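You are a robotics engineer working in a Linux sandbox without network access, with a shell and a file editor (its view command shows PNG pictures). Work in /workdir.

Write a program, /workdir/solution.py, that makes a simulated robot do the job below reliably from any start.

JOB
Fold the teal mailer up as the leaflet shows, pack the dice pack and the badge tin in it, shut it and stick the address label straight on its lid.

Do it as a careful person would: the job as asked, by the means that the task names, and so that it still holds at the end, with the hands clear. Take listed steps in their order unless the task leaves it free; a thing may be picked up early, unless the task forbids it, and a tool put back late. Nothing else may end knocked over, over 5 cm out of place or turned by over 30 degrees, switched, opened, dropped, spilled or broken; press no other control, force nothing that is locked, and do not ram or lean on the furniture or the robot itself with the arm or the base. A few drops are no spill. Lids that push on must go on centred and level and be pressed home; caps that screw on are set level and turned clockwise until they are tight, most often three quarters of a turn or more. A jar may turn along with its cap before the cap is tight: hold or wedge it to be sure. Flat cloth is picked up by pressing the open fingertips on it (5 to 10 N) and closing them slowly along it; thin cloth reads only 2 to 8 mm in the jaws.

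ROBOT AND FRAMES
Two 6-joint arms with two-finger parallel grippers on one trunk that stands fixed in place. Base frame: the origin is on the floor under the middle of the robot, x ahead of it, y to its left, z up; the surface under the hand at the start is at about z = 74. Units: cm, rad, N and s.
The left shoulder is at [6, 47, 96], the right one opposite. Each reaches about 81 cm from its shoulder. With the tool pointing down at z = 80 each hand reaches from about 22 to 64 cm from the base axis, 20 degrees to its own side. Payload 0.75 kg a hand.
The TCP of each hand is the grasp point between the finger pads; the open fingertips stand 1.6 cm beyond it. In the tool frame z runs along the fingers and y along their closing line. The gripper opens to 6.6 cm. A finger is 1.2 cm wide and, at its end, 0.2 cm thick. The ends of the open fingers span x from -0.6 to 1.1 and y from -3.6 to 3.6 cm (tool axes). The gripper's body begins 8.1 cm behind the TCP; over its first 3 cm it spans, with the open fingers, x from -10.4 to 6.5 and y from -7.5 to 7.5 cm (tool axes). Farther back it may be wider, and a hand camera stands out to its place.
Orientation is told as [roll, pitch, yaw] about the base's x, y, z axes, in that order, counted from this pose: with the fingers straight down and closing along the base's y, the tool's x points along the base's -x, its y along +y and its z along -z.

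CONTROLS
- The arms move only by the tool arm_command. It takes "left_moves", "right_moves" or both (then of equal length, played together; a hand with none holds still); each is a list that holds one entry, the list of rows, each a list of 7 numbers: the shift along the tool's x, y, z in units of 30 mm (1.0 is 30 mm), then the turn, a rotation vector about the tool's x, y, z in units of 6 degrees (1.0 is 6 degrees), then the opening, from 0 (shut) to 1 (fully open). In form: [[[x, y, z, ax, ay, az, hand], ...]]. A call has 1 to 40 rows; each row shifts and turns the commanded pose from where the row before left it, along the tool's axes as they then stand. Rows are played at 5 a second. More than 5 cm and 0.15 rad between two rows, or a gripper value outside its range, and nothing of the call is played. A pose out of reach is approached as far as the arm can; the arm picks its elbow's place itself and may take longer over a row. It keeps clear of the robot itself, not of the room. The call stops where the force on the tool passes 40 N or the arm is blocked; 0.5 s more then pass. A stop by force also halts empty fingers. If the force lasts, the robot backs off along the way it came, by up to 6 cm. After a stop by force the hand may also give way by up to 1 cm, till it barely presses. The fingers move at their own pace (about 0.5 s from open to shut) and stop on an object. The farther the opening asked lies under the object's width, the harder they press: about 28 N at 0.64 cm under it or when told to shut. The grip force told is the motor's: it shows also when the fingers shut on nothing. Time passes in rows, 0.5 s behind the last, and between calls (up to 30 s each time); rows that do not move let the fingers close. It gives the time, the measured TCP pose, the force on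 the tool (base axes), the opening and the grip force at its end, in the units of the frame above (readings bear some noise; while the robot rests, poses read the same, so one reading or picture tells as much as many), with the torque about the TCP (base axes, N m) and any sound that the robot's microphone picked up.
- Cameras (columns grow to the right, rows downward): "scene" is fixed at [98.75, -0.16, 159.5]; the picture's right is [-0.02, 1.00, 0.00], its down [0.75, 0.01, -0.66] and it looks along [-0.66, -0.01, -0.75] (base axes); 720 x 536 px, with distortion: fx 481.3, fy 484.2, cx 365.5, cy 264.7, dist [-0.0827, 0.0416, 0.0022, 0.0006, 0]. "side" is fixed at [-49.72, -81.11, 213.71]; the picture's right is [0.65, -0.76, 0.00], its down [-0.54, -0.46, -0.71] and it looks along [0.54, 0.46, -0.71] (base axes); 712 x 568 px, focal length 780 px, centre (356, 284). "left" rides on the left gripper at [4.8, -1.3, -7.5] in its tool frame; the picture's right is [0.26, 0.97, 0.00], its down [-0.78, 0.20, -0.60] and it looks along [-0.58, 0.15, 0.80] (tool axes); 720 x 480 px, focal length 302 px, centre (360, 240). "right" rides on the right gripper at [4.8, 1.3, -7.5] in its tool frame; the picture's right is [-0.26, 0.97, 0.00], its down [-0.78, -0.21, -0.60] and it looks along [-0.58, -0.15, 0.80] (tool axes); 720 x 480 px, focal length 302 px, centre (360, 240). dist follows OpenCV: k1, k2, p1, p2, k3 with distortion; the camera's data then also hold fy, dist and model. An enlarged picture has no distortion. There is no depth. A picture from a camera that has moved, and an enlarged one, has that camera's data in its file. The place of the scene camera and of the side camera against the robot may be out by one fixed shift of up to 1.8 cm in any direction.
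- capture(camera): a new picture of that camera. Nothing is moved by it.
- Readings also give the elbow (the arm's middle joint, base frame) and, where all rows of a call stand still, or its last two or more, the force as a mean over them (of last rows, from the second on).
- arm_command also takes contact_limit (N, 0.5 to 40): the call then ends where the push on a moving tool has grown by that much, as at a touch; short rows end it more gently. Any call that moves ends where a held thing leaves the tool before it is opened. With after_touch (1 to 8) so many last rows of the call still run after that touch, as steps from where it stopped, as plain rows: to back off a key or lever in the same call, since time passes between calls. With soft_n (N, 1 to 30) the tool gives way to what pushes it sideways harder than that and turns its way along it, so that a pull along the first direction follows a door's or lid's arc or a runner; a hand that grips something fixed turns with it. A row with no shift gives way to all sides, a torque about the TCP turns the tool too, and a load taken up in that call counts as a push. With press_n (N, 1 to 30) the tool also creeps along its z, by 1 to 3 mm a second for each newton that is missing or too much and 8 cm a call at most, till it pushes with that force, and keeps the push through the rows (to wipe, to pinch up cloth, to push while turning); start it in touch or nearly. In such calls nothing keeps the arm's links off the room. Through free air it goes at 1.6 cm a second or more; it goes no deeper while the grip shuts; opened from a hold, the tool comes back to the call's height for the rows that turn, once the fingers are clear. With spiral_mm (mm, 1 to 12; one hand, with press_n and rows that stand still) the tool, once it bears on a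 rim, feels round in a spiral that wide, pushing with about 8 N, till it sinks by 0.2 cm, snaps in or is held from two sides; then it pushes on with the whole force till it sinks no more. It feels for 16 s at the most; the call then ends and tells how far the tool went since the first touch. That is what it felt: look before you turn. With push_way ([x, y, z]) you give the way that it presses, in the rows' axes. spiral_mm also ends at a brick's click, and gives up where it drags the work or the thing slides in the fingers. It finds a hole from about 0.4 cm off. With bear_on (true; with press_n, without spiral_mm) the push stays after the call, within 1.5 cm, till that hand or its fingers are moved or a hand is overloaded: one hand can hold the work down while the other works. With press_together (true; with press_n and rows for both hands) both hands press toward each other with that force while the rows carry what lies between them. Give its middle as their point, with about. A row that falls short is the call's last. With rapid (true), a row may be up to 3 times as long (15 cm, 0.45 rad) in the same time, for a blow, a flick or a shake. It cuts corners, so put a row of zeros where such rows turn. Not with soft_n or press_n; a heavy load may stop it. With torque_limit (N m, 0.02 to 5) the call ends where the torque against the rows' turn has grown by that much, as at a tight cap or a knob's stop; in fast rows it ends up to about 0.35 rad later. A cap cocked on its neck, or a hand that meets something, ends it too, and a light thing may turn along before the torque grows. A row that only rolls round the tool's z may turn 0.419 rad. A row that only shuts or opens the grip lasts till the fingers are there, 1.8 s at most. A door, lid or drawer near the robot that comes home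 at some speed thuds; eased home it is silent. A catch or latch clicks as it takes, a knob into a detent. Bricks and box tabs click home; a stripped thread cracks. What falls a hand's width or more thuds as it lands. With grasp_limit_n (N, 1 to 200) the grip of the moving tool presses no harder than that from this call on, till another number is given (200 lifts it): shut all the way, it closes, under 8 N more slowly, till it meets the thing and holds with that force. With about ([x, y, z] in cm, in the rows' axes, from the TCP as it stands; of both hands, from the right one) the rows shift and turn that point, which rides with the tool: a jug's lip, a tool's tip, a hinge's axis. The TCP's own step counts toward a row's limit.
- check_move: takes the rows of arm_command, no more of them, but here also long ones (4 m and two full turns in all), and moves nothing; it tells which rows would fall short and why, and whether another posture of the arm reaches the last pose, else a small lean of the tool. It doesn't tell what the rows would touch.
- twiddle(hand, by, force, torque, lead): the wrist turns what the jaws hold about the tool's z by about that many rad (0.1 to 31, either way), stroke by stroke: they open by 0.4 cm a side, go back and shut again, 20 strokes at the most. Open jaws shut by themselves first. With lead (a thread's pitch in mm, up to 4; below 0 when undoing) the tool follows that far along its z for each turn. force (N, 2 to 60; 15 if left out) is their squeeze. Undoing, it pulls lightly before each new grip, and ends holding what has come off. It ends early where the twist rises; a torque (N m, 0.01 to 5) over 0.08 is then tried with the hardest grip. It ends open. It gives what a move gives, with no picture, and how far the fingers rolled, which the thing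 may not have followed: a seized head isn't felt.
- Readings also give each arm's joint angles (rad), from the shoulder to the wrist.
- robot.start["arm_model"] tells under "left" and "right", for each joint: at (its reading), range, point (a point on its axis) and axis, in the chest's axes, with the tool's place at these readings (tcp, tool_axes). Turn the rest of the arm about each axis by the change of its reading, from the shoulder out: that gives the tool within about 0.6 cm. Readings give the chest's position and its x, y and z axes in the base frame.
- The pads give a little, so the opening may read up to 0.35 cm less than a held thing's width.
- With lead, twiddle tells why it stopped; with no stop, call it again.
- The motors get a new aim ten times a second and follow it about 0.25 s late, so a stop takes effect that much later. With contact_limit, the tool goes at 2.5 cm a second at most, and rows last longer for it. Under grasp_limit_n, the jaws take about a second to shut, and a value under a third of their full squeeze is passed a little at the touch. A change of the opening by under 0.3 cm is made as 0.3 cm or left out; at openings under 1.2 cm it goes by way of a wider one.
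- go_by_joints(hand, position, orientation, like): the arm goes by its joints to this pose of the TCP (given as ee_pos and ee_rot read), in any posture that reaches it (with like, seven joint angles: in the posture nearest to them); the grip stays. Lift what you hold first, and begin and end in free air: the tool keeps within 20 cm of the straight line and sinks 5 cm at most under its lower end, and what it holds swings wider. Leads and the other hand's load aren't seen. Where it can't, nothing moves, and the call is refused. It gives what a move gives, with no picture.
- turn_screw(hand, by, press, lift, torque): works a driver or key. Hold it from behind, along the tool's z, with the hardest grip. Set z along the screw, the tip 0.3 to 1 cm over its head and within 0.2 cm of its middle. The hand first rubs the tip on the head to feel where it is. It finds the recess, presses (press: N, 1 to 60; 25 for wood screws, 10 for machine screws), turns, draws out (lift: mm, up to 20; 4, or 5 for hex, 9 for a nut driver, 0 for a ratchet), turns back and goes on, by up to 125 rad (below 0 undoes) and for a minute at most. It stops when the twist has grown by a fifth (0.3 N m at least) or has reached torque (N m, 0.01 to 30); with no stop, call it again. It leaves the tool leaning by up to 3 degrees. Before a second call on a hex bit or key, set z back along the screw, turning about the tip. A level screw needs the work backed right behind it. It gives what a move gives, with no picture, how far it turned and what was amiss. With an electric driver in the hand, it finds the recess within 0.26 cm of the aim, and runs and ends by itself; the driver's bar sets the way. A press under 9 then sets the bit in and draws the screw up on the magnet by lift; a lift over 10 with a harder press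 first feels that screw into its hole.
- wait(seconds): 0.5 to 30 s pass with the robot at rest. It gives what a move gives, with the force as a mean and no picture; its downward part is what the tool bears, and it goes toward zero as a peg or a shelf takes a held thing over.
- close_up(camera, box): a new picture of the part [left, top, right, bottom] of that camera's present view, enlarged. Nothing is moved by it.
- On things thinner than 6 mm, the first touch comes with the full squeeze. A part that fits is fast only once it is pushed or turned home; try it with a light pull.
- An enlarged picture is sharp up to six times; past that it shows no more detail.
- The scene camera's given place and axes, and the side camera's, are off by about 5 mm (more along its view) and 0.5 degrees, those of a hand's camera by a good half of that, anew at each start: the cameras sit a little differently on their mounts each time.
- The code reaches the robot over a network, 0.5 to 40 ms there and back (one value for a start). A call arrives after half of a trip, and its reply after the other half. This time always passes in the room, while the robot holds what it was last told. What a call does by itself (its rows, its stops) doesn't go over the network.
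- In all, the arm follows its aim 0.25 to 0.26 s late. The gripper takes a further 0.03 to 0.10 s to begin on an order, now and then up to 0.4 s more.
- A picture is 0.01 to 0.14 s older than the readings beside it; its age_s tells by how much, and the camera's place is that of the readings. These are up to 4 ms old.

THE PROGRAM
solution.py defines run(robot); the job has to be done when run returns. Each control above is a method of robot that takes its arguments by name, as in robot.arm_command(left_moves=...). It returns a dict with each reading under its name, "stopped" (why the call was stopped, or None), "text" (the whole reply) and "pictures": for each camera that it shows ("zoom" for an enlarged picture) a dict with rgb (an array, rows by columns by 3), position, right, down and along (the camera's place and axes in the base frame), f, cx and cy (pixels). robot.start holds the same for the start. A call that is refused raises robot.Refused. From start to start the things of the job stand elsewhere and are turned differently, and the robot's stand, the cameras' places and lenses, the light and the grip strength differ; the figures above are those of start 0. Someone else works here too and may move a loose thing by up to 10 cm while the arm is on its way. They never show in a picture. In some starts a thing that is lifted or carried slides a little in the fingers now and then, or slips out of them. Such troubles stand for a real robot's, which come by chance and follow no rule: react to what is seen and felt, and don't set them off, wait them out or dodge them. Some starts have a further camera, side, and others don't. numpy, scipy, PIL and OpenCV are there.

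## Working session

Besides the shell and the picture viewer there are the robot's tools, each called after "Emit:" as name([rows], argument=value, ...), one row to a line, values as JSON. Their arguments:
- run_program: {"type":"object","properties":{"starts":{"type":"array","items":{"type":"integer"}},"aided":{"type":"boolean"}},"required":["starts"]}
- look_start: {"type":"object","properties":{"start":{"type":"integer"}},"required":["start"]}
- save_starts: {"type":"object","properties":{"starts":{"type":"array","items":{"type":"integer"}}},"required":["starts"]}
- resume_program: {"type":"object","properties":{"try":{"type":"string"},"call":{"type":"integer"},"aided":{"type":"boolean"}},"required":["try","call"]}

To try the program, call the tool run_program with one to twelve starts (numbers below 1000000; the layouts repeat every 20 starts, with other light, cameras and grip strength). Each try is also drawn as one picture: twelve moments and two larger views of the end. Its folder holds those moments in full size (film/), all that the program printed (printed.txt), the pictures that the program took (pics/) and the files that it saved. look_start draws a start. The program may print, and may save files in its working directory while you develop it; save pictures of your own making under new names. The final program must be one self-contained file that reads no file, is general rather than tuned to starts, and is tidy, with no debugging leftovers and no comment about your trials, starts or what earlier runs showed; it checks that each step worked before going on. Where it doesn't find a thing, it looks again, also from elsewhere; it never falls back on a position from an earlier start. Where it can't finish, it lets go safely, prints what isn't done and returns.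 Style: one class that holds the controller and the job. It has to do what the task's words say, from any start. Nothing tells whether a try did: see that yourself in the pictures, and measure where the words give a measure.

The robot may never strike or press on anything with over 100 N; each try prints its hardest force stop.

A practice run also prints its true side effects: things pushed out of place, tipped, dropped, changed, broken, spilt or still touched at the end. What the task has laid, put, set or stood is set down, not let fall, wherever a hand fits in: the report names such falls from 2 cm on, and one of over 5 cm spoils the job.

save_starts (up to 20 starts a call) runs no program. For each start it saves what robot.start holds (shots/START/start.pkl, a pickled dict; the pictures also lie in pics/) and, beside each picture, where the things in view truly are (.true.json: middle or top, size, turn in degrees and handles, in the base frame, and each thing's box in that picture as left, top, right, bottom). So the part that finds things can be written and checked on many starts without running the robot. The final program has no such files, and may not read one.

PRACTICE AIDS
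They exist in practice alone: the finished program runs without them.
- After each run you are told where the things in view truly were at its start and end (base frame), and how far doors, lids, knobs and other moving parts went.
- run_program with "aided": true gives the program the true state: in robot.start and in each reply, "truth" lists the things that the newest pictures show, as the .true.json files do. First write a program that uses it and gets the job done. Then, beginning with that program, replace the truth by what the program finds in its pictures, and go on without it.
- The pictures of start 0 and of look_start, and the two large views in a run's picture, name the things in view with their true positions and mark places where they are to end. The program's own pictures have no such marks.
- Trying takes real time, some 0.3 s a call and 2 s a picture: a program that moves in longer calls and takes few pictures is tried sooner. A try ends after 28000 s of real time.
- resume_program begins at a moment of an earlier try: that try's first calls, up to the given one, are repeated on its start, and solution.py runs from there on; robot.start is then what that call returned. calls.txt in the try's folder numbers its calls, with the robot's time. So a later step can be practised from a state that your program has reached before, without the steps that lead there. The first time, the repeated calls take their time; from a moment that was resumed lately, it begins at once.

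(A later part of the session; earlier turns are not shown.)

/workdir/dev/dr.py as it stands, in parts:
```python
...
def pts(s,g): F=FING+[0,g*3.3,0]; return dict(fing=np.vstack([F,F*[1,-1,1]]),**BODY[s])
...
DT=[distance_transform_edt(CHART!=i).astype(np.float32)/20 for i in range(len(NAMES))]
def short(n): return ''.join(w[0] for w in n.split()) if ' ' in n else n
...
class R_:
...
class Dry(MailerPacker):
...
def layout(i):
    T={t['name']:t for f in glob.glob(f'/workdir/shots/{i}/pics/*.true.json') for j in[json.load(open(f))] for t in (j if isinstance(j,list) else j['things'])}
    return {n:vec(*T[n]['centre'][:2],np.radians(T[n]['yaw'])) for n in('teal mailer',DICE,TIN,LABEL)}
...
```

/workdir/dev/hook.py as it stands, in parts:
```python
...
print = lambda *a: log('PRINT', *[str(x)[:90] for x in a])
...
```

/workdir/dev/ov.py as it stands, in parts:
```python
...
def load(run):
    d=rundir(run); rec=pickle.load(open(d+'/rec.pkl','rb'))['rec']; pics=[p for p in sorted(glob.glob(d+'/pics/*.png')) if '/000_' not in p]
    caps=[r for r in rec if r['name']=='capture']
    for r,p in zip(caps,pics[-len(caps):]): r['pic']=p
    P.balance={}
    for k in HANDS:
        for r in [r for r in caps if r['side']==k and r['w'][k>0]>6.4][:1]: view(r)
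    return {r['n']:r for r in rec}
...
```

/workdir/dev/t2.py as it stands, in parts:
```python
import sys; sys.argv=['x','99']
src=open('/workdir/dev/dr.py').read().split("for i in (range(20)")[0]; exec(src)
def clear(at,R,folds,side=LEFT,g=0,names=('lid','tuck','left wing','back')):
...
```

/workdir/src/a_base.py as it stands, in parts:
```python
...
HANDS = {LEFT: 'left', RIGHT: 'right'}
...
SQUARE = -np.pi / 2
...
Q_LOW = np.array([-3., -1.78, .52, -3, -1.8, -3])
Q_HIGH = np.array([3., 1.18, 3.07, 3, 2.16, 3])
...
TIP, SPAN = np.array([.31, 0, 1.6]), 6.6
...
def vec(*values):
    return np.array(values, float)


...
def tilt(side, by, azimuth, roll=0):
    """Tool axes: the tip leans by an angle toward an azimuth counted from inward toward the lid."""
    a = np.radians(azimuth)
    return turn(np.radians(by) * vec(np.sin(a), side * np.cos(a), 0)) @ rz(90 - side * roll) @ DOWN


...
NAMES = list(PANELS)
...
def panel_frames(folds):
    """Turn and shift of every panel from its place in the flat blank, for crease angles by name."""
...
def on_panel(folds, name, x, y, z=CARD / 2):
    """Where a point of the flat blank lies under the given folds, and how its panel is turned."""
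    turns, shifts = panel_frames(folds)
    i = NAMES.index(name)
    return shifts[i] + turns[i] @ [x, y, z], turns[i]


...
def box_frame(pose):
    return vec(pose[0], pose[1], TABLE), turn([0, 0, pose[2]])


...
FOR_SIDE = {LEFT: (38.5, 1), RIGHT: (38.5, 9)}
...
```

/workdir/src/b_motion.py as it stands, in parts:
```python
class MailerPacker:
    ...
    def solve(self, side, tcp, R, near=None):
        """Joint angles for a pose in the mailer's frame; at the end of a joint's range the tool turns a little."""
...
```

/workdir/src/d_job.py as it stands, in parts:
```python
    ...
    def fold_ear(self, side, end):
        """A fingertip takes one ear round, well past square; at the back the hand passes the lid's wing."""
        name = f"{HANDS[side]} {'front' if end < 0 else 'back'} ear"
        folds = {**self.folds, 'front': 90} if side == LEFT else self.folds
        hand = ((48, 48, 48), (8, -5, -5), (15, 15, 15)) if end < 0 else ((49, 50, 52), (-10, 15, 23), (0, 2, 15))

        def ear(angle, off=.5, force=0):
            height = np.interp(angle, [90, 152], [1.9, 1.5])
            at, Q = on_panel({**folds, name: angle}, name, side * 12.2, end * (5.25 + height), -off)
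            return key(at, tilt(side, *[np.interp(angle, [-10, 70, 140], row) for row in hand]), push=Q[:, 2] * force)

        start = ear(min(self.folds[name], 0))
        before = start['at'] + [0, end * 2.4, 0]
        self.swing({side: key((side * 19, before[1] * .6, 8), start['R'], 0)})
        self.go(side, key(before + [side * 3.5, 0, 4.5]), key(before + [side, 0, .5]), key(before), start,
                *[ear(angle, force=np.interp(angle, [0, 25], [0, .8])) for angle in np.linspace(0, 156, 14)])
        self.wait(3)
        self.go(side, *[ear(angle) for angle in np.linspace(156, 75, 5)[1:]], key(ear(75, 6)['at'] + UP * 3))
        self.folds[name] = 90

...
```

```bash
cd /workdir; cat > dev/st.py <<'E'
import sys,glob,pickle
# st.py first stage names...: true fold angles at the start of a stage
for d in sorted(glob.glob('/workdir/runs/*')):
    n=d.split('/')[-1]
    if n[:3]<sys.argv[1]: continue
    try: m=pickle.load(open(d+'/rec.pkl','rb'))['marks']
    except Exception: continue
    out=[]
    for st in sys.argv[2].split(','):
        s=m.get(int(st))
        if s and 0 in m: out.append(' '.join('%s=%.0f/%.0f'%(k[:10],s['folds'][k],s['TF'].get(k,0)) for k in sys.argv[3:]))
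    if out: print(n,' | '.join(out))
E
python3 dev/st.py 068 5,6 back lid 'left wing'; cat dev/dr.py | head -70; LID=10 BACK=88 python3 dev/dr.py 3 1.5 5
```

```text
068_start10 back=89/90 lid=1/0 left wing=0/2 | back=84/85 lid=1/0 left wing=0/2
068_start11 back=89/90 lid=4/3 left wing=0/3 | back=82/84 lid=4/3 left wing=0/2
068_start12 back=87/89 lid=4/2 left wing=0/3 | back=79/81 lid=4/2 left wing=0/3
068_start13 back=87/89 lid=2/0 left wing=0/3 | back=82/83 lid=2/0 left wing=0/3
068_start14 back=88/89 lid=4/2 left wing=0/2 | back=82/83 lid=4/2 left wing=0/2
068_start15 back=91/92 lid=10/9 left wing=0/3 | back=79/81 lid=13/10 left wing=0/20
068_start16 back=87/87 lid=1/-0 left wing=0/3 | back=80/80 lid=1/-0 left wing=0/2
068_start9 back=88/90 lid=2/-0 left wing=0/2 | back=81/83 lid=2/-0 left wing=0/2
075_start17 back=88/90 lid=2/-0 left wing=0/2 | back=81/82 lid=2/-0 left wing=0/2
075_start18 back=88/89 lid=2/0 left wing=0/2 | back=81/83 lid=2/-0 left wing=0/2
075_start19 back=86/87 lid=1/0 left wing=0/3 | back=79/81 lid=1/-0 left wing=0/3
075_start20 back=85/87 lid=3/0 left wing=0/2 | back=78/80 lid=3/0 left wing=0/2
075_start24 back=87/88 lid=2/0 left wing=0/3 | back=79/81 lid=2/-0 left wing=0/3
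075_start25 back=90/89 lid=4/6 left wing=0/3 | back=83/82 lid=4/6 left wing=0/3
075_start3 back=86/88 lid=4/1 left wing=0/2 | back=78/81 lid=4/1 left wing=0/2
075_start31 back=90/90 lid=0/0 left wing=0/2 | back=83/83 lid=0/0 left wing=0/2
080_start40 back=84/88 lid=4/-0 left wing=0/2 | back=77/81 lid=4/-0 left wing=0/2
080_start41 back=86/88 lid=2/0 left wing=0/2 | back=79/81 lid=2/0 left wing=0/2
080_start42 back=87/87 lid=4/2 left wing=0/3 | back=79/81 lid=4/2 left wing=0/3
080_start44 back=87/88 lid=2/-0 left wing=0/3 | back=79/81 lid=2/-0 left wing=0/3
080_start45 back=87/88 lid=4/3 left wing=0/2 | back=81/82 lid=4/3 left wing=0/2
080_start46 back=86/89 lid=3/0 left wing=0/2 | back=80/82 lid=3/0 left wing=0/2
080_start47 back=90/89 lid=-1/0 left wing=0/3 | back=84/83 lid=-1/-0 left wing=0/3
080_start59 back=88/88 lid=1/-0 left wing=0/3 | back=80/81 lid=1/-0 left wing=0/3
086_start43 back=89/88 lid=8/9 left wing=0/3 | back=83/87 lid=14/10 left wing=0/43
086_start48 back=89/90 lid=4/3 left wing=0/3 | back=80/81 lid=4/3 left wing=0/3
086_start49 back=87/89 lid=3/0 left wing=0/2 | back=79/82 lid=3/0 left wing=0/2
086_start50 back=87/88 lid=2/-0 left wing=0/3 | back=80/82 lid=2/-0 left wing=0/3
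086_start51 back=88/89 lid=2/-0 left wing=0/2 | back=79/82 lid=2/-0 left wing=0/2
086_start52 back=88/89 lid=3/1 left wing=0/2 | back=80/82 lid=3/1 left wing=0/2
086_start53 back=86/87 lid=2/-0 left wing=0/2 | back=78/80 lid=2/-0 left wing=0/2
086_start54 back=87/89 lid=3/0 left wing=0/2 | back=83/85 lid=3/-0 left wing=0/2
# dry run of the final program with perfect perception: joint limits and clearances.  dr.py layout|all [lim] [first last]
import os,sys,glob,json,inspect
from scipy.spatial import cKDTree
SRC=''.join(open(f).read() for f in sorted(glob.glob('/workdir/src/*.py'))); exec(SRC); SRC=SRC.split('\n')
LY,LW=float(os.environ.get('LY',0)),float(os.environ.get('LW',50))
LIM=float(sys.argv[2]) if len(sys.argv)>2 else .5
def _box(x,y,z,d=.8):
    g=np.stack(np.meshgrid(*[np.linspace(a,b,max(2,int(abs(b-a)/d)+1)) for a,b in(x,y,z)],indexing='ij'),-1); m=np.ones(g.shape[:3],bool); m[1:-1,1:-1,1:-1]=0; return g[m]
FING=np.vstack([_box((-.18-.33*e,.8+.22*e),(.06*e,.25+.3*e),(1.6-d,1.6-d),.8) for d in np.arange(1.2,9.7,.6) for e in[min(d,6.7)]])
BODY={s:dict(rail=_box((-1.8,1.8),(-7.5,7.5),(-10.8,-8.1)),body=_box((-3,3),(-3,3),(-23,-10.8),1.5),cam=_box((2,6.5),(1.28*s-1.5,1.28*s+1.5),(-10.5,-7.4)),big=np.vstack([_box((-10.4,-6),(-2.3,2.3),(-13,-8.1)),_box((-6,-2),(-2,2),(-14,-11))])) for s in HANDS}
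def pts(s,g): F=FING+[0,g*3.3,0]; return dict(fing=np.vstack([F,F*[1,-1,1]]),**BODY[s])
from scipy.ndimage import distance_transform_edt
DT=[distance_transform_edt(CHART!=i).astype(np.float32)/20 for i in range(len(NAMES))]
def short(n): return ''.join(w[0] for w in n.split()) if ' ' in n else n
BUSY=dict(raise_back='left wing,lid,tuck,back,left back ear,right back ear,right wing',set_back='zz' if os.environ.get('BACK') else 'left wing,lid,tuck,back,right wing',raise_front='front,left front ear',set_front='front',fold_ear='ear',take_side='wall',pry_side='wall',raise_side='wall',crease_side='wall',roll_side='wall',carry='',fold_wing='wing',crease_tuck='tuck',shut_lid='lid,tuck,wing')
AFTER=dict(set_back={'back':89},raise_back={'back':70},raise_front={'front':18,'left front ear':20})
class R_:
    Refused=KeyError
    start={h+k:v for h in HANDS.values() for k,v in(('_ee_pos',[30,0,100]),('_ee_rot',[0,0,0]),('_width',6.),('_joint angles',[0]*7))}
class Dry(MailerPacker):
    def call(s,name,**k): return dict(stopped=None,text='')
    def joints(s,side): return s.aim.get(side,np.zeros(6))
    def width(s,side):
        st=[f.function for f in inspect.stack(0)]
        return 4. if 'pick' in st or 'put' in st else .8
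    def strain(s,side): return 30
    def clutter(s,spot): s.look_over(LEFT,spot,18); return spot!=SPARE_SPOTS[int(os.environ.get('SPOT',0))]
    def park(s):
        for side in HANDS: s.aim[side]=arm_joints(side,vec(32,-26*side,101),DOWN); s.push[side]=np.zeros(3); s.jaw[side]=1
    def withdraw(s): pass
    def look(s,side): return None
    def search_card(s,v): return s.L['teal mailer'].copy()
    def free_edges(s,v,p): return [0,0,0,0,np.ones(99)]
    def look(s,side): return {}
    def fit_arms(s,si): s.box=s.box if len(si)>1 else s.L['teal mailer'].copy(); return 1
    def survey(s,scan=None): pass
    def squash(s,end,x,r): s.go(LEFT,key(on_wall(end,x,158,r)[0]))
    def find_thing(s,v,name,floor):
        st=[f.function for f in inspect.stack(0)]
        if 'look_inside' in st: return 1,s.box.copy()
        if 'see_label' in st: return 1,s.box+[*(box_frame(s.box)[1]@LABEL_SPOT)[:2],0]
        return 1,s.places.get(name,s.L[name]).copy()
    def insist(s,step,done,scan=None,tries=4):
        if done(): return
        if 'tuck' in (scan or {}): step()
        if 'back' in (scan or {}): step(); s.folds['back']=float(os.environ.get('BACK',64)); step(); step(); s.folds.update(back=float(os.environ.get('B2',89)),lid=float(os.environ.get('LID',0))); return
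        step(); n=getattr(step,'__name__',''); s.folds.update(AFTER.get(n,{})); s.clicked=True
        for k,v in (scan or {}).items():
            if 'outer' in k and v==(0,40): s.folds[k]=12
        if not done(): print('NOT DONE',n,scan)
    def play(s,steps):
        st=[f for f in inspect.stack(0) if f.function not in('play','move','go','swing','<lambda>','<dictcomp>','<listcomp>')]; names=[f.function for f in st]
        busy=[BUSY[n] for n in names if n in BUSY]; busy=busy[0].split(',') if busy and 'stand_by' not in names and 'pin' not in names and 'steady' not in names else []
        o,B=box_frame(s.box); turns,shifts=panel_frames(s.folds); n=max(map(len,steps.values())); best={}
        def note(k,v,i):
            if v<best.get(k,(LIM,))[0]: best[k]=(round(float(v),1),i)
        fo,FB=box_frame(s.L[LABEL])
        for i in list(range(0,n,2))+[n-1]:
            W={}
            for side in HANDS:
                q,g=steps[side][min(i,len(steps[side])-1)][:2] if side in steps else (s.aim[side],s.jaw[side]); p,R=s.tool(side,q); W[side]={k:P@R.T+p for k,P in pts(side,g).items()}
                if side not in steps: continue
                h=HANDS[side][0]
                for k,P in W[side].items():
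                    m=.4 if k=='fing' else 0
                    note(f'{h}.{k}/table',P[:,2].min()+m,i); X=P@B.T+o
                    note(f'{h}.{k}/platform',np.hypot(np.maximum(X[:,0]-18,0),np.maximum(X[:,2]-83.3,0)).min(),i)
                    note(f'{h}.{k}/leaflet',np.maximum((59.6+.575*(X[:,2]-74)-X[:,0])*.866,abs(X[:,1]-s.L['teal mailer'][1]*.7-LY)-LW).min(),i)
                    note(f'{h}.{k}/feeder',np.linalg.norm(np.maximum(abs((X-fo)@FB-[0,4.8,3.75])-[6,5.9,3.75],0),axis=1).min(),i)
                    if not {'pick','put','pack','move_aside'}&set(names):
3 fold_ear<fold_ears:1091 21 l.rail/lw=1.3@16 l.fing/front=0.8@20 l.big/lw=1.4@20
3 fold_ear<fold_ears:1094 7 l.rail/lw=1.4@2
3 fold_ear<fold_ears:1091 21 l.rail/lw=0.8@20 l.fing/lw=1.2@20 l.rail/table=1.5@20 l.rail/lid=1.4@20
rows 171
```

```bash
cd /workdir; dev/rd 086_start43 55 78 | cut -c1-150; echo; dev/l 086_start48 3 3; dev/rd 086_start48 55 78 L| cut -c1-120 | grep -i -E "raise_back|wait|scoop"; dev/l 068_start15 3 3;  dev/l 075_start25 3 3
```

```text
55 swing 116 | L w6.59 F 7 -7 -3 @ -15.2 -6.6 16.0 e 0.0 -0.1 0.0 | R w0.00 F -14 -9 2 @ 8.0 13.9 7.6 e 0.0 -0.1 0.1
56 pin 119 | L w6.59 F 5 -4 -3 @ -15.2 -6.6 16.0 e 0.0 -0.1 0.0 | R w0.00 F -1 4 24 @ 4.1 15.9 0.2 e 0.1 -0.1 -0.1
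57 swing 122 | L w4.61 F -14 8 2 @ -14.7 17.8 7.0 e -0.1 0.2 0.0 | R w0.00 F -1 3 25 @ 4.0 15.9 0.3 e 0.0 -0.1 0.0
58 pry 125 | L w4.77 F -14 21 8 @ -13.2 17.6 0.0 e 0.1 0.0 -0.1 | R w0.00 F -0 4 26 @ 4.2 15.9 0.3 e 0.2 -0.1 -0.0
59 pry 126 | L w4.74 F -12 18 13 @ -13.1 17.7 -0.0 e 0.1 0.1 -0.0 | R w0.00 F 2 4 24 @ 4.2 15.9 0.3 e 0.2 -0.1 -0.0
60 pry 128 | L w4.61 F 15 -10 -6 @ -14.6 18.0 5.1 e 0.0 0.4 0.1 | R w0.00 F 2 4 25 @ 4.2 15.9 0.3 e 0.2 -0.1 -0.0
61 swing 136 | L w2.59 F -16 4 4 @ -15.0 19.4 6.0 e -0.0 0.1 0.0 | R w0.00 F 1 4 25 @ 4.3 15.9 0.2 e 0.3 -0.1 -0.1
62 scoop 141 | L w0.19 F 4 -1 4 @ -10.6 18.2 2.3 e -0.1 0.2 0.0 | R w0.00 F 2 4 26 @ 4.2 15.9 0.4 e 0.2 -0.1 0.0
63 unpin 144 | L w0.19 F 1 -0 4 @ -10.7 18.2 2.3 e -0.1 0.2 0.0 | R w0.00 F 16 11 -5 @ 7.9 14.1 7.6 e -0.1 0.1 0.3
64 swing 150 | L w0.19 F -0 0 3 @ -10.7 18.2 2.3 e -0.1 0.2 0.0 | R w0.00 F 9 8 -8 @ 8.0 -5.5 7.8 e -0.0 0.1 0.3
65 pin 153 | L w0.19 F 1 -0 3 @ -10.7 18.2 2.2 e -0.1 0.2 -0.0 | R w0.00 F -3 -3 26 @ 4.0 -3.7 0.6 e 0.0 -0.1 0.2
66 raise_back 158 | L w0.19 F -8 1 3 @ -11.6 12.1 11.0 e -0.3 0.4 -0.1 | R w0.00 F -2 -2 27 @ 4.0 -3.7 0.6 e -0.0 -0.1 0.3
67 unpin 160 | L w0.19 F -7 2 4 @ -11.5 11.9 11.0 e -0.1 0.3 -0.1 | R w0.00 F 6 8 -8 @ 8.0 -5.4 7.6 e -0.0 0.2 0.2
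68 swing 167 | L w0.19 F -4 1 3 @ -11.5 11.9 11.1 e -0.1 0.3 -0.0 | R w0.00 F 8 6 -7 @ 21.9 -1.6 7.7 e 0.1 0.4 0.2
69 pin 170 | L w0.19 F -4 0 3 @ -11.3 11.7 11.0 e 0.0 0.1 -0.1 | R w0.00 F 1 3 15 @ 17.9 -0.0 0.3 e 0.1 -0.0 -0.0
70 raise_back 173 | L w0.22 F -1 7 15 @ -11.3 -2.0 10.7 e 0.0 0.7 0.9 | R w0.00 F 2 2 16 @ 17.9 -0.0 0.3 e 0.1 -0.0 -0.0
71 wait 178 | L w0.26 F -1 6 14 @ -11.3 -2.3 10.6 e 0.1 0.5 0.8 | R w0.00 F 2 2 16 @ 17.9 0.0 0.3 e 0.1 0.0 -0.0
72 raise_back 182 | L w0.19 F 10 -2 -9 @ -11.3 8.0 12.6 e 0.1 0.4 0.1 | R w0.00 F 1 2 16 @ 17.9 0.0 0.3 e 0.1 0.0 -0.0
73 leave 186 | L w3.36 F 8 -2 -9 @ -18.8 0.9 14.8 e 0.2 0.2 0.0 | R w0.00 F 1 2 16 @ 17.9 0.0 0.3 e 0.1 0.0 -0.0
74 swing 191 | L w6.59 F 9 -6 -2 @ -15.2 -6.5 15.9 e 0.1 -0.0 -0.1 | R w0.00 F 1 2 16 @ 18.0 -0.0 0.3 e 0.2 -0.0 -0.0
75 unpin 193 | L w6.59 F 7 -6 -3 @ -15.2 -6.5 15.8 e 0.0 -0.0 -0.2 | R w0.00 F 8 7 -8 @ 21.9 -1.9 7.5 e 0.1 0.1 0.2
76 swing 195 | L w6.59 F 8 -5 -2 @ -15.2 -6.5 15.9 e 0.0 -0.0 -0.1 | R w6.59 F 9 8 -2 @ 14.9 -7.5 16.0 e 0.1 0.0 0.0

/workdir/runs/086_start48
== 3 folding the back wall @54 t=113 cpu=30
78 raise_back [0.0 0.0 0.9] 356 95 1 | bw 63/49 l 2/3 lbe -3/0 rbe -1/0
85 drag [0.0 0.0 0.7] 359 92 3 | bw 61/49 l -0/3 lbe -4/0 rbe -2/0
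98 set_back [0.1 0.0 0.7] 446 91 4 | bw 94/95 l 5/4 lbe -41/-36 rbe -40/-36
62 scoop 142 | L w0.20 F 4 -2 3 @ -10.5 18.2 2.4 e 0.0 0.2 0.1
66 raise_back 160 | L w0.20 F -7 2 4 @ -11.6 12.1 11.2 e -0.3 0.5 0.1
70 raise_back 175 | L w0.22 F -0 7 12 @ -11.3 -2.3 10.5 e 0.0 0.5 0.7
71 wait 180 | L w0.22 F -2 6 12 @ -11.3 -2.5 10.5 e 0.1 0.3 0.7
72 raise_back 184 | L w0.20 F 11 -2 -8 @ -11.4 7.9 12.6 e 0.0 0.3 0.1
/workdir/runs/068_start15
== 3 folding the back wall @69 t=143 cpu=25
92 raise_back [0.1 0 0.2] 386 93 3 | bw 60/56 l 4/8 lbe -3/0 rbe -3/0
99 drag [0.1 0.1 -0.2] 398 91 3 | bw 56/56 l 4/8 lbe -2/0 rbe -2/0
113 set_back [0.1 0.0 0.1] 489 95 4 | bw 97/98 l 10/11 lbe -39/-39 rbe -41/-39
/workdir/runs/075_start25
== 3 folding the back wall @65 t=128 cpu=23
89 raise_back [0 -0.1 0.2] 349 85 5 | bw 63/49 l 1/7 lbe -4/0 rbe -3/0
96 drag [0.1 -0.1 -0.3] 375 89 5 | bw 59/49 l 1/7 lbe -4/0 rbe -4/0
109 set_back [0.1 -0.1 -0.5] 428 86 12 | bw 94/95 l 7/8 lbe -38/-35 rbe -42/-35
```

```bash
cd /workdir; PEEK=fold_ear,2,left dev/mk 5 5 086_start43
```

```text
086_start43 call 146
```

Emit:
resume_program(try="086_start43", call=146, aided=true)

```text
start 43: the program ran to its end; ended at 497 s after 146 calls; force stops 0; side effects: none; picture: runs/087_start43/film.png
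truly, at the start (base frame, cm): teal mailer middle [28.5, 1.1, 74.1], turned -72.0 degrees; dice pack middle [57.3, 46.5, 74.9], turned -69.0 degrees; teal mailer inside top [28.9, 1.2, 74.3], turned -72.0 degrees; badge tin middle [42.8, 43.5, 74.8], turned -7.0 degrees; address label middle [38.6, -39.0, 81.5], turned -59.0 degrees; teal mailer left lid wing middle [41.0, 16.1, 74.1], turned to 0.0 degrees (shut 90.0, open 0.0); teal mailer right outer wall middle [32.4, -10.6, 74.1], turned to -0.0 degrees (shut 90.0, open 0.0); teal mailer front wall middle [20.6, -1.5, 74.1], turned to 0.0 degrees (shut 90.0, open 0.0); teal mailer right front ear middle [24.3, -12.3, 74.1], turned to -0.0 degrees (shut 90.0, open 0.0); teal mailer right wall top middle [33.4, -13.7, 74.1], turned to 0.0 degrees (shut 90.0, open 0.0); lead plug middle [41.4, 58.6, 74.7], turned -90.0 degrees; teal mailer back wall middle [36.5, 3.7, 74.1], turned to -0.0 degrees (shut 90.0, open 0.0); teal mailer right back ear middle [39.9, -7.1, 74.1], turned to 0.0 degrees (shut 90.0, open 0.0); teal mailer left back ear middle [32.8, 14.5, 74.1], turned to 0.0 degrees (shut 90.0, open 0.0); teal mailer right inner wall middle [34.4, -16.8, 74.1], turned to 0.0 degrees (shut 90.0, open 0.0); teal mailer left inner wall middle [22.6, 19.0, 74.1], turned to 0.0 degrees (shut 90.0, open 0.0)
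truly, at the end (base frame, cm): teal mailer middle [38.3, -2.7, 74.2], turned -90.0 degrees; dice pack middle [57.3, 46.5, 74.9], turned -69.0 degrees; teal mailer inside top [38.7, -2.7, 74.3], turned -90.0 degrees; badge tin middle [42.8, 43.5, 74.8], turned -7.0 degrees; address label middle [38.6, -39.0, 81.5], turned -59.0 degrees; teal mailer right lid wing middle [45.0, -13.0, 85.2], turned to 0.3 degrees (shut 90.0, open 0.0); teal mailer right front ear middle [31.6, -13.7, 77.0], turned to -30.0 degrees (shut 90.0, open 0.0); teal mailer left lid wing middle [43.7, 7.2, 85.3], turned to 39.6 degrees (shut 90.0, open 0.0); teal mailer right inner wall middle [38.2, -21.5, 74.3], turned to 0.2 degrees (shut 90.0, open 0.0); label feeder middle [42.8, -36.5, 77.7], turned -59.0 degrees; teal mailer tuck flap middle [45.4, -2.7, 93.0], turned to 0.1 degrees (shut 90.0, open 0.0); teal mailer right wall top middle [38.2, -18.3, 74.2], turned to 1.0 degrees (shut 90.0, open 0.0); teal mailer left inner wall middle [38.3, 16.1, 74.3], turned to 1.0 degrees (shut 90.0, open 0.0); teal mailer right outer wall middle [38.2, -15.0, 74.2], turned to 0.3 degrees (shut 90.0, open 0.0); teal mailer right back ear middle [45.4, -13.7, 76.7], turned to -30.8 degrees (shut 90.0, open 0.0); teal mailer left wall top middle [38.3, 12.9, 74.2], turned to 1.0 degrees (shut 90.0, open 0.0)
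truly, parts that move: teal mailer left lid wing turns from 90 (shut) to 0 (open) degrees: 0 at the start, -4.4 to 73.8 on the way, 39.6 at the end; teal mailer right outer wall turns from 90 (shut) to 0 (open) degrees: -0 at the start, -2.6 to 0.5 on the way, 0.3 at the end; teal mailer front wall turns from 90 (shut) to 0 (open) degrees: 0 at the start, 0 to 158.9 on the way, 89.8 at the end; teal mailer right front ear turns from 90 (shut) to 0 (open) degrees: -0 at the start, -64.5 to 1.3 on the way, -30 at the end; teal mailer right wall top turns from 90 (shut) to 0 (open) degrees: 0 at the start, -0.6 to 1.9 on the way, 1 at the end; teal mailer back wall turns from 90 (shut) to 0 (open) degrees: -0 at the start, -0.1 to 161.3 on the way, 78.4 at the end; teal mailer right back ear turns from 90 (shut) to 0 (open) degrees: 0 at the start, -73.7 to 0.2 on the way, -30.8 at the end; teal mailer left back ear turns from 90 (shut) to 0 (open) degrees: 0 at the start, -73.7 to 160.4 on the way, 92.2 at the end
```

```bash
cd /workdir; dev/l | cut -c1-150 | sed -n 1,60p
```

```text
/workdir/runs/087_start43
== 5 folding the left ears @146 t=372 cpu=0
151 fold_ears_in [0.0 -0.2 -0.4] 240 97 4 | lbe -41/-36
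153 L [-16.2 -8.7 6.9] [0.2 0 0] 0.00 [3 -1 4] 
155 L [-13.8 -10.1 4.3] [-0.1 -0.1 -0.1] 0.00 [-4 4 6] 
157 L [-11.7 -10.1 1.6] [-0.2 -0.1 -0.3] 0.00 [-4 5 7] 
159 L [-12.3 -6.1 1.8] [-0.1 -0.1 -0.1] 0.00 [-6 4 6] lfe=12 
161 L [-12.3 -4.5 1.9] [-0.1 0.2 0.0] 0.00 [-9 4 5] lfe=29 
163 L [-11.6 -3.5 1.8] [0.1 0 -0.1] 0.00 [-8 4 6] lfe=48 
165 L [-10.6 -2.7 1.9] [0.1 -0.1 0] 0.00 [-9 6 6] lfe=68 
167 L [-9.4 -2.2 1.7] [-0.1 0 -0.1] 0.00 [-7 7 6] lfe=91 
169 L [-7.9 -2.3 1.7] [0.0 0 0.0] 0.00 [-6 6 6] lfe=118 
171 L [-6.7 -3.1 1.6] [0.1 -0.1 0.0] 0.00 [-6 7 6] lfe=144 
173 L [-6.2 -3.6 1.5] [0.2 -0.1 0.0] 0.00 [5 -2 1] lfe=157 
176 L [-8.2 -2.1 1.8] [0.0 0.1 0.0] 0.00 [8 -7 -10] lfe=111 
178 L [-10.4 -2.2 2.0] [0.1 0.3 0.1] 0.00 [8 -6 -9] lfe=90 
180 L [-13.9 -3.2 4.0] [0.1 0.2 0.1] 0.00 [8 -4 -9] 
182 L [-15.6 -3.8 5.0] [0.2 0.1 0.1] 0.00 [5 -4 -9] 
185 L [-16.1 9.1 6.9] [-0.1 0.0 0.1] 0.00 [-11 4 3] 
187 L [-13.2 10.5 4.4] [0.0 -0.1 0.2] 0.00 [-12 5 5] 
189 L [-11.0 10.4 1.8] [0 -0.1 0.1] 0.00 [-11 5 5] 
191 L [-12.0 6.5 2.0] [0.2 0.3 0.2] 0.00 [12 -5 -8] lbe=-5 
193 L [-11.9 4.8 2.1] [0.2 0 0.1] 0.00 [12 -5 -8] lbe=19 
195 L [-11.5 3.8 2.2] [0.1 0.2 0.1] 0.00 [11 -4 -10] lbe=41 
197 L [-11.3 3.6 2.2] [-0.6 0.9 0.1] 0.00 [10 -1 -10] lbe=48 llw=4 
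199 L [-9.1 2.4 2.4] [0.2 0.0 0.2] 0.00 [1 0 4] lbe=50 llw=2 bw=93 
201 L [-8.4 3.2 2.0] [-0.5 0.7 0.1] 0.00 [-6 8 7] lbe=55 
203 L [-7.8 4.3 1.8] [-1.0 1.2 0.0] 0.00 [-7 11 7] 
205 L [-7.4 4.9 1.7] [-1.0 1.3 0.0] 0.00 [-8 11 7] 
208 L [-8.3 2.8 2.1] [-0.1 0.5 0.1] 0.00 [8 -6 -10] lbe=59 
210 L [-10.5 3.0 2.3] [0 0.4 0.2] 0.00 [2 -2 -8] lbe=34 
212 L [-14.1 3.9 4.2] [-0.1 0.3 0.1] 0.00 [7 -4 -10] lbe=25 
214 L [-15.9 4.3 5.2] [-0.1 0.2 0.1] 0.00 [9 -4 -10] 
218 fold_ears [0.1 -0.4 -0.5] 231 88 7 | lfe 82/89 lbe 26/25
220 L [-15.8 8.3 6.3] [-0.1 -0.1 -0.1] 0.00 [-12 4 4] 
222 L [-13.2 8.3 2.4] [0.0 -0.1 0.0] 0.00 [-10 6 5] 
224 L [-12.0 6.2 2.0] [0.2 0.2 0.1] 0.00 [13 -6 -9] 
226 L [-12.1 5.4 1.9] [0.2 0.1 0.0] 0.00 [13 -6 -10] 
228 L [-11.8 4.0 1.9] [0.2 -0.1 0] 0.00 [11 -4 -10] lbe=42 
230 L [-11.6 3.6 2.0] [-0.4 0.7 0.1] 0.00 [10 -3 -10] lbe=50 bw=93 
232 L [-11.1 3.6 1.9] [-1.2 1.3 0.0] 0.00 [9 1 -8] lbe=59 llw=16 
234 L [-9.3 2.9 1.9] [-0.7 0.7 0.1] 0.00 [-7 10 7] lbe=90 llw=51 bw=86 
236 L [-7.9 3.2 1.8] [-0.6 0.6 0.1] 0.00 [-7 10 8] lbe=110 llw=64 bw=80 
238 L [-7.0 4.2 1.6] [-0.7 0.7 0.1] 0.00 [-8 10 7] lbe=132 llw=73 bw=73 
241 L [-8.2 2.3 1.8] [0 0.1 0.0] 0.00 [7 -6 -11] lbe=104 llw=40 bw=78 
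243 L [-10.5 2.8 2.1] [0 0.3 0.2] 0.00 [8 -7 -11] lbe=76 
245 L [-14.1 3.9 3.9] [-0.1 0.4 0.0] 0.00 [8 -6 -9] 
247 L [-15.9 4.4 5.0] [-0.1 0.5 0.1] 0.00 [8 -5 -9] 
251 fold_ears [0.1 -0.2 0.2] 207 75 10 | bw 79/78 l 20/9 lfe 90/89 lbe 74/75 llw 0/40 rbe -31/-31
253 L [-17.0 7.7 6.9] [-0.2 0.1 0.1] 0.00 [-12 4 4] 
255 L [-14.7 8.9 4.3] [-0.2 0.1 0.0] 0.00 [-11 6 6] 
257 L [-12.3 8.8 1.9] [-0.1 0.0 0.1] 0.00 [-9 5 6] 
259 L [-12.3 6.5 1.7] [-0.1 0.2 0] 0.00 [13 -6 -10] 
261 L [-11.8 4.8 2.2] [0.4 -0.2 0.2] 0.00 [11 -7 -9] 
263 L [-11.2 3.6 2.3] [0.5 -0.3 0.1] 0.00 [10 -6 -9] 
265 L [-10.3 2.7 2.5] [0.3 -0.2 0.1] 0.00 [9 -6 -10] lbe=78 
267 L [-9.0 2.5 2.7] [0.3 0.0 0.3] 0.00 [1 1 5] lbe=100 
269 L [-8.0 2.8 2.2] [0 0.1 -0.1] 0.00 [-7 8 6] lbe=124 
271 L [-6.9 3.4 1.9] [-0.2 0.1 -0.1] 0.00 [-7 9 7] lbe=149 
273 L [-6.6 3.9 1.7] [-0.2 0.1 -0.2] 0.00 [-8 8 6] lbe=160 bw=74 
```

```bash
cd /workdir; sed -n 70,120p dev/dr.py; sed -n 200,361p src/a_base.py
```

```text
                    if not {'pick','put','pack','move_aside'}&set(names):
                        for t in(DICE,TIN):
                            c=s.places.get(t,s.L[t]); note(f'{h}.{k}/{t[:4]}',np.hypot(np.maximum(np.linalg.norm(X[:,:2]-c[:2],axis=1)-3,0),np.maximum(P[:,2]-1.8,0)).min(),i)
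                    if 'carry' in names or 'drag' in names and 'slide(' in SRC[st[0].lineno-1]: continue
                    for j,nm in enumerate(NAMES):
                        if k=='fing' and ('pinch' in names or 'unpinch' in names) or any(b and b in nm for b in busy) or abs(turns[j][2,2])>.99 and shifts[j][2]<.2: continue
                        Q=(P-shifts[j])@turns[j]; c=np.clip(np.round((Q[:,:2]+30)*20),0,1199).astype(int); note(f'{h}.{k}/{short(nm)}',np.hypot(DT[j][c[:,1],c[:,0]],Q[:,2]-.15).min()-.15+m,i)
            T=cKDTree(np.vstack(list(W[LEFT].values()))); note('hands',T.query(np.vstack(list(W[RIGHT].values())),distance_upper_bound=3)[0].min()-.4,i)
        out=[f'{k}={v}@{i}' for k,(v,i) in best.items()]
        for side,p in steps.items():
            Q=np.array([x[0] for x in p]); h=HANDS[side][0]; room=np.minimum(Q-Q_LOW,Q_HIGH-Q).min(0)
            out+=[f'{h}q{j}room={room[j]:.2f}' for j in range(6) if room[j]<.12]+[f'{h}sing={Q[:,4].min():.2f}']*int(Q[:,4].min()<.28)+[f'{h}elbow={Q[:,2].min():.2f}']*int(Q[:,2].min()<.55)
            d=abs(np.diff(np.vstack([s.aim[side],Q]),axis=0)).max(); out+=[f'{h}jump={d:.2f}']*int(d>.35)
            s.lead(side,p)
        s.rows+=n+3; out=[o for o in out if not o.startswith(tuple(IGNORE))]
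        line=f"{'<'.join(names[:2])}:{st[0].lineno}"
        if out and (line,tuple(o.split('=')[0] for o in out)) not in SEEN: SEEN.add((line,tuple(o.split('=')[0] for o in out))); print(s.layout,line,n,*out)
SEEN=set(); IGNORE=['l.fing/front','r.fing/front','l.fing/lfe','r.fing/rfe','l.big/lid','r.big/lid','l.big/lw','r.big/rw','l.big/tuck','r.big/tuck']*(len(sys.argv)>4)
def layout(i):
    T={t['name']:t for f in glob.glob(f'/workdir/shots/{i}/pics/*.true.json') for j in[json.load(open(f))] for t in (j if isinstance(j,list) else j['things'])}
    return {n:vec(*T[n]['centre'][:2],np.radians(T[n]['yaw'])) for n in('teal mailer',DICE,TIN,LABEL)}
for i in (range(20) if sys.argv[1]=='all' else map(int,sys.argv[1].split(','))):
    d=Dry(R_()); d.L=layout(i); d.layout=i; d.rows=0; chosen=list(map(int,sys.argv[3].split(','))) if len(sys.argv)>3 else range(99); real=d.play
    for j,(name,f) in enumerate(d.stages()):
        d.play=real if j in chosen else (lambda steps:[d.lead(k,p[-1:]) for k,p in steps.items()])
        try: f()
        except RuntimeError as e: print(i,'FAIL',name,e,[f.function for f in inspect.trace(0)][1:6]); break
print('rows',d.rows)
def rim_points(outline, gap):
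    """Points along a counter-clockwise outline, and the outward normals there."""
    points, normals = [], []
    for a, b in zip(np.array(outline, float), np.roll(outline, -1, 0)):
        count = int(np.linalg.norm(b - a) / gap)
        for u in (np.arange(count) + .5) / max(count, 1):
            points.append([*(a + (b - a) * u), 0])
            normals.append(unit([b[1] - a[1], a[0] - b[0], 0]))
    return np.array(points), np.array(normals)


def blank_rims():
    rims = [rim_points(PANELS[name][3], .5) for name in NAMES]
    points, normals = (np.vstack(part) for part in zip(*rims))
    panel = np.concatenate([np.full(len(rim[0]), i) for i, rim in enumerate(rims)])
    return points, normals, panel, panel_at(points + normals * .1) < 0


RIM, RIM_NORMAL, RIM_PANEL, RIM_CUT = blank_rims()


def finger_rims():
    """Points on the outline of the open fingers as a hand camera sees them, and the outline's direction."""
    points, directions = [], []
    for finger in (1, -1):
        a, b, c = vec(-.176, 3.338, 1.588), vec(.803, 3.338, 1.588), vec(.803, 3.612, 1.588)
        for start, end, steps in ((a, b, np.linspace(.2, .8, 8)), (a + [-1.05, .282, -3], a, np.linspace(0, .9, 10)),
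                                  (c, c + [.538, .975, -2.5], np.linspace(.12, 1, 10))):
            points += [(start + (end - start) * u) * [1, finger, 1] for u in steps]
            directions += [unit(end - start) * [finger, 1, finger]] * len(steps)
    return np.array(points), np.array(directions)


FINGER_RIM, FINGER_WAY = finger_rims()
GRID = np.mgrid[8:720:16, 8:480:16].reshape(2, -1).T.astype(float)


def project(points, eye, axes):
    """Pixels and depths of points for a hand camera."""
    d = (points - eye) @ axes
    depth = np.maximum(d[..., 2], .5)
    return d[..., :2] / depth[..., None] * FOCAL + CENTRE, depth


def rays(pixels, axes):
    return np.c_[(pixels - CENTRE) / FOCAL, np.ones(len(pixels))] @ axes.T


def across(pixels, ahead):
    """Unit normals of the picture lines from pixels to ahead."""
    t = ahead - pixels
    return np.c_[-t[:, 1], t[:, 0]] / (np.linalg.norm(t, axis=1)[:, None] + 1e-9)


def sample(image, pixels, outside=0.):
    return map_coordinates(image, [pixels[..., 1], pixels[..., 0]], order=1, cval=outside)


def find_edges(image, pixels, normals, reach, hidden):
    """Looks along each normal, reach pixels either way, for the best fall in the image: its place and size."""
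    step = np.maximum(reach / 16, .4)[:, None]
    offsets, half = step * np.arange(-16, 17), np.maximum(step, 1.2)

    def along(image, offsets, outside=0.):
        return sample(image, pixels[:, None] + normals[:, None] * offsets[..., None], outside)

    fall = np.clip(along(image, offsets - half) - along(image, offsets + half), 0, None)
    fall *= (along(hidden, offsets, 1.) < .1) & (np.abs(offsets) <= np.maximum(reach, 2.5)[:, None])
    best = (fall * (1 - .02 * np.abs(np.arange(-16, 17)))).argmax(1)
    weight = fall * (np.abs(offsets - offsets[np.arange(len(best)), best, None]) <= 1.7 * half)
    shift = (weight * offsets).sum(1) / (weight.sum(1) + 1e-9)
    return pixels + normals * shift[:, None], fall.max(1)


def box_frame(pose):
    return vec(pose[0], pose[1], TABLE), turn([0, 0, pose[2]])


def soften(residuals, scale):
    """Residuals whose squares grow only slowly past the scale, so that stray edges count for little."""
    return np.sign(residuals) * scale * np.sqrt(np.log1p((residuals / scale) ** 2))


def prism(outline, low, high):
    return np.array([(x, y, z) for x, y in outline for z in (low, high)], float)


def oblong(length, width):
    return [(x * length / 2, y * width / 2) for x in (-1, 1) for y in (-1, 1)]


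DICE, TIN, LABEL, HELD_LABEL = 'dice pack', 'badge tin', 'address label', 'held label'
FEEDER_TOP, LID_TOP = 7.5, 6.1
SHAPES = {DICE: prism(oblong(5.4, 3.7), 0, 1.8),
          TIN: prism([(2.35 * np.cos(a), 2.35 * np.sin(a)) for a in np.arange(20) * np.pi / 10], .7, 1.7),
          LABEL: prism(oblong(8, 7), 0, 0),
          HELD_LABEL: np.array([(4, -3.5, .2), (4, 3.5, -.5), (0, 3.5, -1.3), (-3.75, 3.4, -2.7), (-3.9, -3.45, -1.4)])}
TURNS = {DICE: (0, 90), TIN: (0,), LABEL: (0, 90), HELD_LABEL: (0, 90, 180, 270)}


def colour_masks(image, name):
    """Where a picture has a thing's colour, from loose to strict."""
    red, green, blue = image.transpose(2, 0, 1)
    if name == DICE:
        return [(np.minimum(red, blue) - green) / (image.max(2) + 25) > level for level in (.04, .09)]
    if name == TIN:
        return [(np.minimum(red, 1.25 * green) - blue) / (red + 25) > level for level in (.45, .52, .6)]
    return [blue > level for level in (90, 120, 150, 180, 205, 230)]


# Places on the table for the stages of the work, and the hand poses (tip, tilt, azimuth, roll) for calibrating.
FOR_LID, FOR_BACK, FOR_FRONT, FOR_REST = (32, 2), (35, 2), (42, 1), (37.2, 2.5)
FOR_SIDE = {LEFT: (38.5, 1), RIGHT: (38.5, 9)}
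FIRST_LOOKS = (((13, 4, 17), 15, 30, 0), ((12, -2, 9), 10, 0, -60), ((13, 8, 10), 10, 60, 60),
               ((15, 4, 13), 35, 80, -10), ((12, 8, 13), 30, -50, -90))
SECOND_LOOKS = (((15, -5, 15), 40, 5, 0), ((14, 10, 8), 25, 0, 20), ((17, 14, 9), 50, -5, -30), ((12, 12, 14), 25, 10, 100))
LOW_OUTLOOK, HIGH_OUTLOOK = ((15, -7, 16), 40), ((19, -4, 22), 58)
SEARCH = {LEFT: ((42, 36), (55, 32), (30, 32), (55, 45), (36, 48), (33, 20), (54, 20)),
          RIGHT: ((46, -42), (35, -38), (56, -38), (36, -55), (52, -54))}
SPARE_SPOTS = ((36, 36), (46, 36), (56, 35), (63, 33), (25, 30))
DISC = np.array([(x, y, 0) for x in np.arange(-5, 5.1, .2) for y in np.arange(-5, 5.1, .2) if np.hypot(x, y) < 5])

# The fingertip that curls an inner wall down (x, z, lean, lean back, opening, push): at first, and once it has been bent.
CURL = ((14.5, 10, 20, 16, 1, 0, 0), (11, 9.8, 20, 16, 1, .5, 0), (8, 9, 18, 20, 1, .8, -.3), (6, 7.5, 16, 23, 1, .5, -.8),
        (4.8, 5.8, 14, 25, 1, 0, -1.5), (4.6, 3.8, 12, 26, .95, -.7, -2), (5.3, 2.2, 8, 26, .78, -1.5, -1.5),
        (6.5, 1.5, 3, 26, .55, -1, 0))
CURL_AGAIN = ((14, 8.5, 48, 0, 1, 0, 0), (9.5, 8.5, 48, 0, 1, .5, 0), (7, 8, 46, 5, .72, 1, 0), (5.8, 6.4, 25, 18, .68, .5, -1),
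              (5.2, 3.8, 12, 25, .78, -.5, -2)) + CURL[-2:]
LABEL_SPOT = vec(1.8, -.3, LID_TOP)
LABEL_CORNER = vec(2.9, -2.6, 0)


def beside(side, x, z):
    """A point in the plane in which the side walls are worked, x out from the middle."""
    return vec(side * x, -1, z)


def inward(side, x, z):
    return vec(-side * x, 0, z)


def on_side(side, angle, r):
    """A point r from the crease along a side wall that stands at an angle."""
    return beside(side, 9.33 + r * np.cos(np.radians(angle)), CARD / 2 + r * np.sin(np.radians(angle)))


def on_wall(end, x, angle, r):
    """A point r from the crease along the front (end -1) or back wall (end 1), and the way that folds it on."""
    cosine, sine = np.cos(np.radians(angle)), np.sin(np.radians(angle))
    return vec(x, end * (5.4 + r * cosine), CARD / 2 + r * sine), vec(0, -end * sine, cosine)


def tuck_grip(side, lid, tuck):
    """Fingertip and tool axes of a hand pinching the tuck flap from beyond its edge."""
    at, _ = on_panel({'back': 90, 'lid': lid, 'tuck': tuck}, 'tuck', side * 2.5, 23.85)
    return at, rx(lid + tuck) @ (lean(RIGHT, 20, 0, 90) if side == RIGHT else lean(LEFT, 12, 0, -90))


def flap_grip(folds, name, x, y, yaw):
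    """Fingertip and tool axes of the left hand pinching a flap by its faces."""
    at, Q = on_panel(folds, name, x, y)
    return at, Q @ rz(yaw) @ np.array([[0, 0, 1.], [1, 0, 0], [0, 1, 0]])
```

```bash
cd /workdir; cat > dev/oe.py <<'E'
import sys
src=open('/workdir/dev/dr.py').read().split("for i in (range(20)")[0]; sys.argv=['','0']; exec(src)
d=Dry(R_()); d.L=layout(0)
K=[-10,40,80,140]
PT={s:pts(s,0) for s in HANDS}
def ev(p,show=False):
    rows=np.reshape(p,(3,-1)); worst=[]
    for side in HANDS:
        d.box=vec(*FOR_SIDE[side],SQUARE); o,B=box_frame(d.box); h=HANDS[side]; name=h+' back ear'
        for ang in (-36,0,24,36,48,60,72,84,108,132,156):
            best={}
            for back,lid in ((79,0),(88,0),(93,11)) :
                if back==79 and ang<100 or back==93 and ang>115: back,lid=(86,0) if back==79 else (86,11)
                folds={'back':back,'lid':lid,'front':90,h+' front ear':88,name:ang}
                at,Q=on_panel({**folds,'back':88},name,side*12.2,5.25+np.interp(ang,[90,152],[1.9,1.5]),-.5)
                R=tilt(side,*[np.interp(ang,K,r) for r in rows]); tcp=at-R@TIP; turns,shifts=panel_frames(folds)
                def note(k,v): best[k]=min(best.get(k,9),v)
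                for k,P in PT[side].items():
                    P=P@R.T+tcp; X=P@B.T+o
                    if k!='fing': note(k+'/table',P[:,2].min()-.3)
                    note(k+'/leaf',((59.6+.575*(X[:,2]-74)-X[:,0])*.866).min())
                    for nm in ('lid','tuck',h+' wing','front',h+' front ear'):
                        j=NAMES.index(nm); Qp=(P-shifts[j])@turns[j]; c=np.clip(np.round((Qp[:,:2]+30)*20),0,1199).astype(int)
                        note(k+'/'+short(nm),np.hypot(DT[j][c[:,1],c[:,0]],Qp[:,2]-.15).min()-.15+.6*('ear' in nm))
            try: q=d.solve(side,tcp,R); note('q5',q[4]*5); note('room',min((q-Q_LOW).min(),(Q_HIGH-q).min())*10)
            except RuntimeError: note('q5',-1)
            worst.append(min(best.values()))
            if show: print(h[0],ang,*['%s=%.1f'%kv for kv in sorted(best.items(),key=lambda kv:kv[1])[:4]])
    return np.array(worst)
p0=np.array([[np.interp(a,[-10,70,140],r) for a in K] for r in ((49,50,52),(-10,15,23),(0,2,15))]).ravel()
ev(p0,1)
def cost(p): return np.sum(np.exp(-1.5*ev(p)))+1e-4*np.sum(np.diff(p.reshape(3,-1))**2)/10
lo=np.r_[[44]*4,-20,-5,0,0,[-20]*4]; hi=np.r_[[62]*4,-10,20,40,45,[50]*4]
p,c=p0.copy(),cost(p0); step=8
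while step>1.5:
    imp=False
    for i in range(len(p)):
        for sg in (1,-1):
            t=p.copy(); t[i]=np.clip(t[i]+sg*step,lo[i],hi[i]); ct=cost(t)
            if ct<c-1e-3: p,c,imp=t,ct,True; break
    if not imp: step/=2
print(p.reshape(3,-1).round(),c); ev(p,1)
E
time python3 dev/oe.py
```

```text
l -36 rail/lw=1.6 rail/table=2.0 fing/lw=2.8 cam/lw=3.0
l 0 rail/lw=1.3 rail/table=2.1 fing/lw=3.5 cam/lw=4.0
l 24 rail/lw=1.4 rail/table=2.2 fing/lw=3.5 q5=3.7
l 36 rail/lw=1.2 rail/table=2.2 fing/lw=3.3 q5=3.5
l 48 rail/lw=0.9 rail/table=2.1 fing/lw=3.0 q5=3.3
l 60 rail/lw=0.6 rail/table=2.1 fing/lw=2.7 q5=3.1
l 72 rail/lw=0.4 rail/table=2.0 fing/lw=2.2 q5=2.9
l 84 rail/lw=0.8 fing/lw=1.8 rail/table=2.0 fing/lfe=2.6
l 108 rail/lw=0.9 fing/lw=1.4 fing/lfe=1.6 rail/table=1.7
l 132 fing/lfe=1.3 rail/table=1.4 big/lw=1.6 fing/lw=2.0
l 156 big/lw=1.0 fing/lw=1.2 rail/table=1.2 rail/lw=1.3
r -36 rail/rw=1.6 rail/table=2.0 room=2.1 fing/rw=2.8
r 0 rail/rw=1.3 rail/table=2.1 room=2.9 fing/rw=3.5
r 24 rail/rw=1.4 rail/table=2.2 q5=3.2 fing/rw=3.5
r 36 rail/rw=1.2 rail/table=2.2 q5=2.9 fing/rw=3.3
r 48 rail/rw=0.9 rail/table=2.1 q5=2.6 fing/rw=3.0
r 60 rail/rw=0.6 rail/table=2.1 q5=2.4 fing/rw=2.7
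r 72 rail/rw=0.4 rail/table=2.0 q5=2.2 fing/rw=2.2
r 84 rail/rw=0.8 fing/rw=1.8 q5=2.0 rail/table=2.0
r 108 rail/rw=0.9 fing/rw=1.4 fing/rfe=1.6 rail/table=1.7
r 132 fing/rfe=1.3 rail/table=1.4 big/rw=1.6 q5=1.6
r 156 big/rw=1.0 fing/rw=1.2 rail/table=1.2 rail/rw=1.3
[[ 49.  52.  52.  52.]
 [-16.  18.  18.  21.]
 [ 20. -20. -16.  15.]] 1.912968670732943
l -36 cam/lw=1.7 big/table=1.7 rail/table=2.4 room=2.9
l 0 rail/lw=1.8 rail/table=2.0 fing/lw=3.2 big/table=3.3
l 24 rail/lw=1.6 rail/table=1.8 fing/lw=3.4 q5=3.5
l 36 rail/lw=2.1 rail/table=2.1 fing/lw=2.7 q5=3.1
l 48 rail/table=2.3 fing/lw=2.4 q5=3.0 rail/lw=3.1
l 60 rail/table=2.2 fing/lw=2.3 big/lw=2.9 q5=3.0
l 72 rail/table=2.1 fing/lw=2.2 big/lw=2.5 q5=3.0
l 84 rail/table=2.0 fing/lw=2.1 big/lw=2.1 fing/lfe=2.6
l 108 fing/lfe=1.5 rail/table=1.6 fing/lw=1.7 big/lw=1.8
l 132 rail/table=1.4 fing/lfe=1.4 big/lw=1.4 fing/lw=1.9
l 156 big/lw=0.9 fing/lw=1.0 rail/lw=1.0 rail/table=1.2
r -36 room=1.6 cam/rw=1.7 big/table=1.7 rail/table=2.4
r 0 rail/rw=1.8 rail/table=2.0 room=2.7 fing/rw=3.2
r 24 rail/rw=1.6 rail/table=1.8 q5=2.8 fing/rw=3.4
r 36 rail/rw=2.1 rail/table=2.1 q5=2.3 fing/rw=2.7
r 48 q5=2.2 rail/table=2.3 fing/rw=2.4 rail/rw=3.1
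r 60 q5=2.2 rail/table=2.2 fing/rw=2.3 big/rw=2.9
r 72 rail/table=2.1 q5=2.1 fing/rw=2.2 big/rw=2.5
r 84 rail/table=2.0 q5=2.1 fing/rw=2.1 big/rw=2.1
r 108 fing/rfe=1.5 rail/table=1.6 fing/rw=1.7 big/rw=1.8
r 132 rail/table=1.4 fing/rfe=1.4 big/rw=1.4 q5=1.7
r 156 big/rw=0.9 fing/rw=1.0 rail/rw=1.0 rail/table=1.2
real	0m51.034s
user	0m47.421s
sys	0m0.449s
```

```bash
cd /workdir
python3 - <<'E'
import sys; sys.path.insert(0,'dev'); from sub import *
sub('''        hand = ((48, 48, 48), (8, -5, -5), (15, 15, 15)) if end < 0 else ((49, 50, 52), (-10, 15, 23), (0, 2, 15))
''','''        hand = ([48] * 4, (8, 0, -5, -5), [15] * 4) if end < 0 else ((50, 52, 52, 52), (-10, 15, 17, 22), (0, -18, -15, 15))
''')
sub("np.interp(angle, [-10, 70, 140], row)","np.interp(angle, [-10, 40, 80, 140], row)")
E
LID=10 BACK=88 python3 dev/dr.py all 1.2 5,8; dev/mk 5 10 086_start43
```

```text
0 fold_ear<fold_ears:1091 21 l.fing/front=0.8@20
0 fold_ear<fold_ears:1091 25 l.fing/lw=1.1@24 l.rail/lw=0.6@24
0 fold_ear<fold_ears:1091 21 r.fing/front=0.9@20
0 fold_ear<fold_ears:1091 25 r.fing/rw=1.1@24 r.rail/rw=0.6@24
rows 368
086_start43 call 146
```

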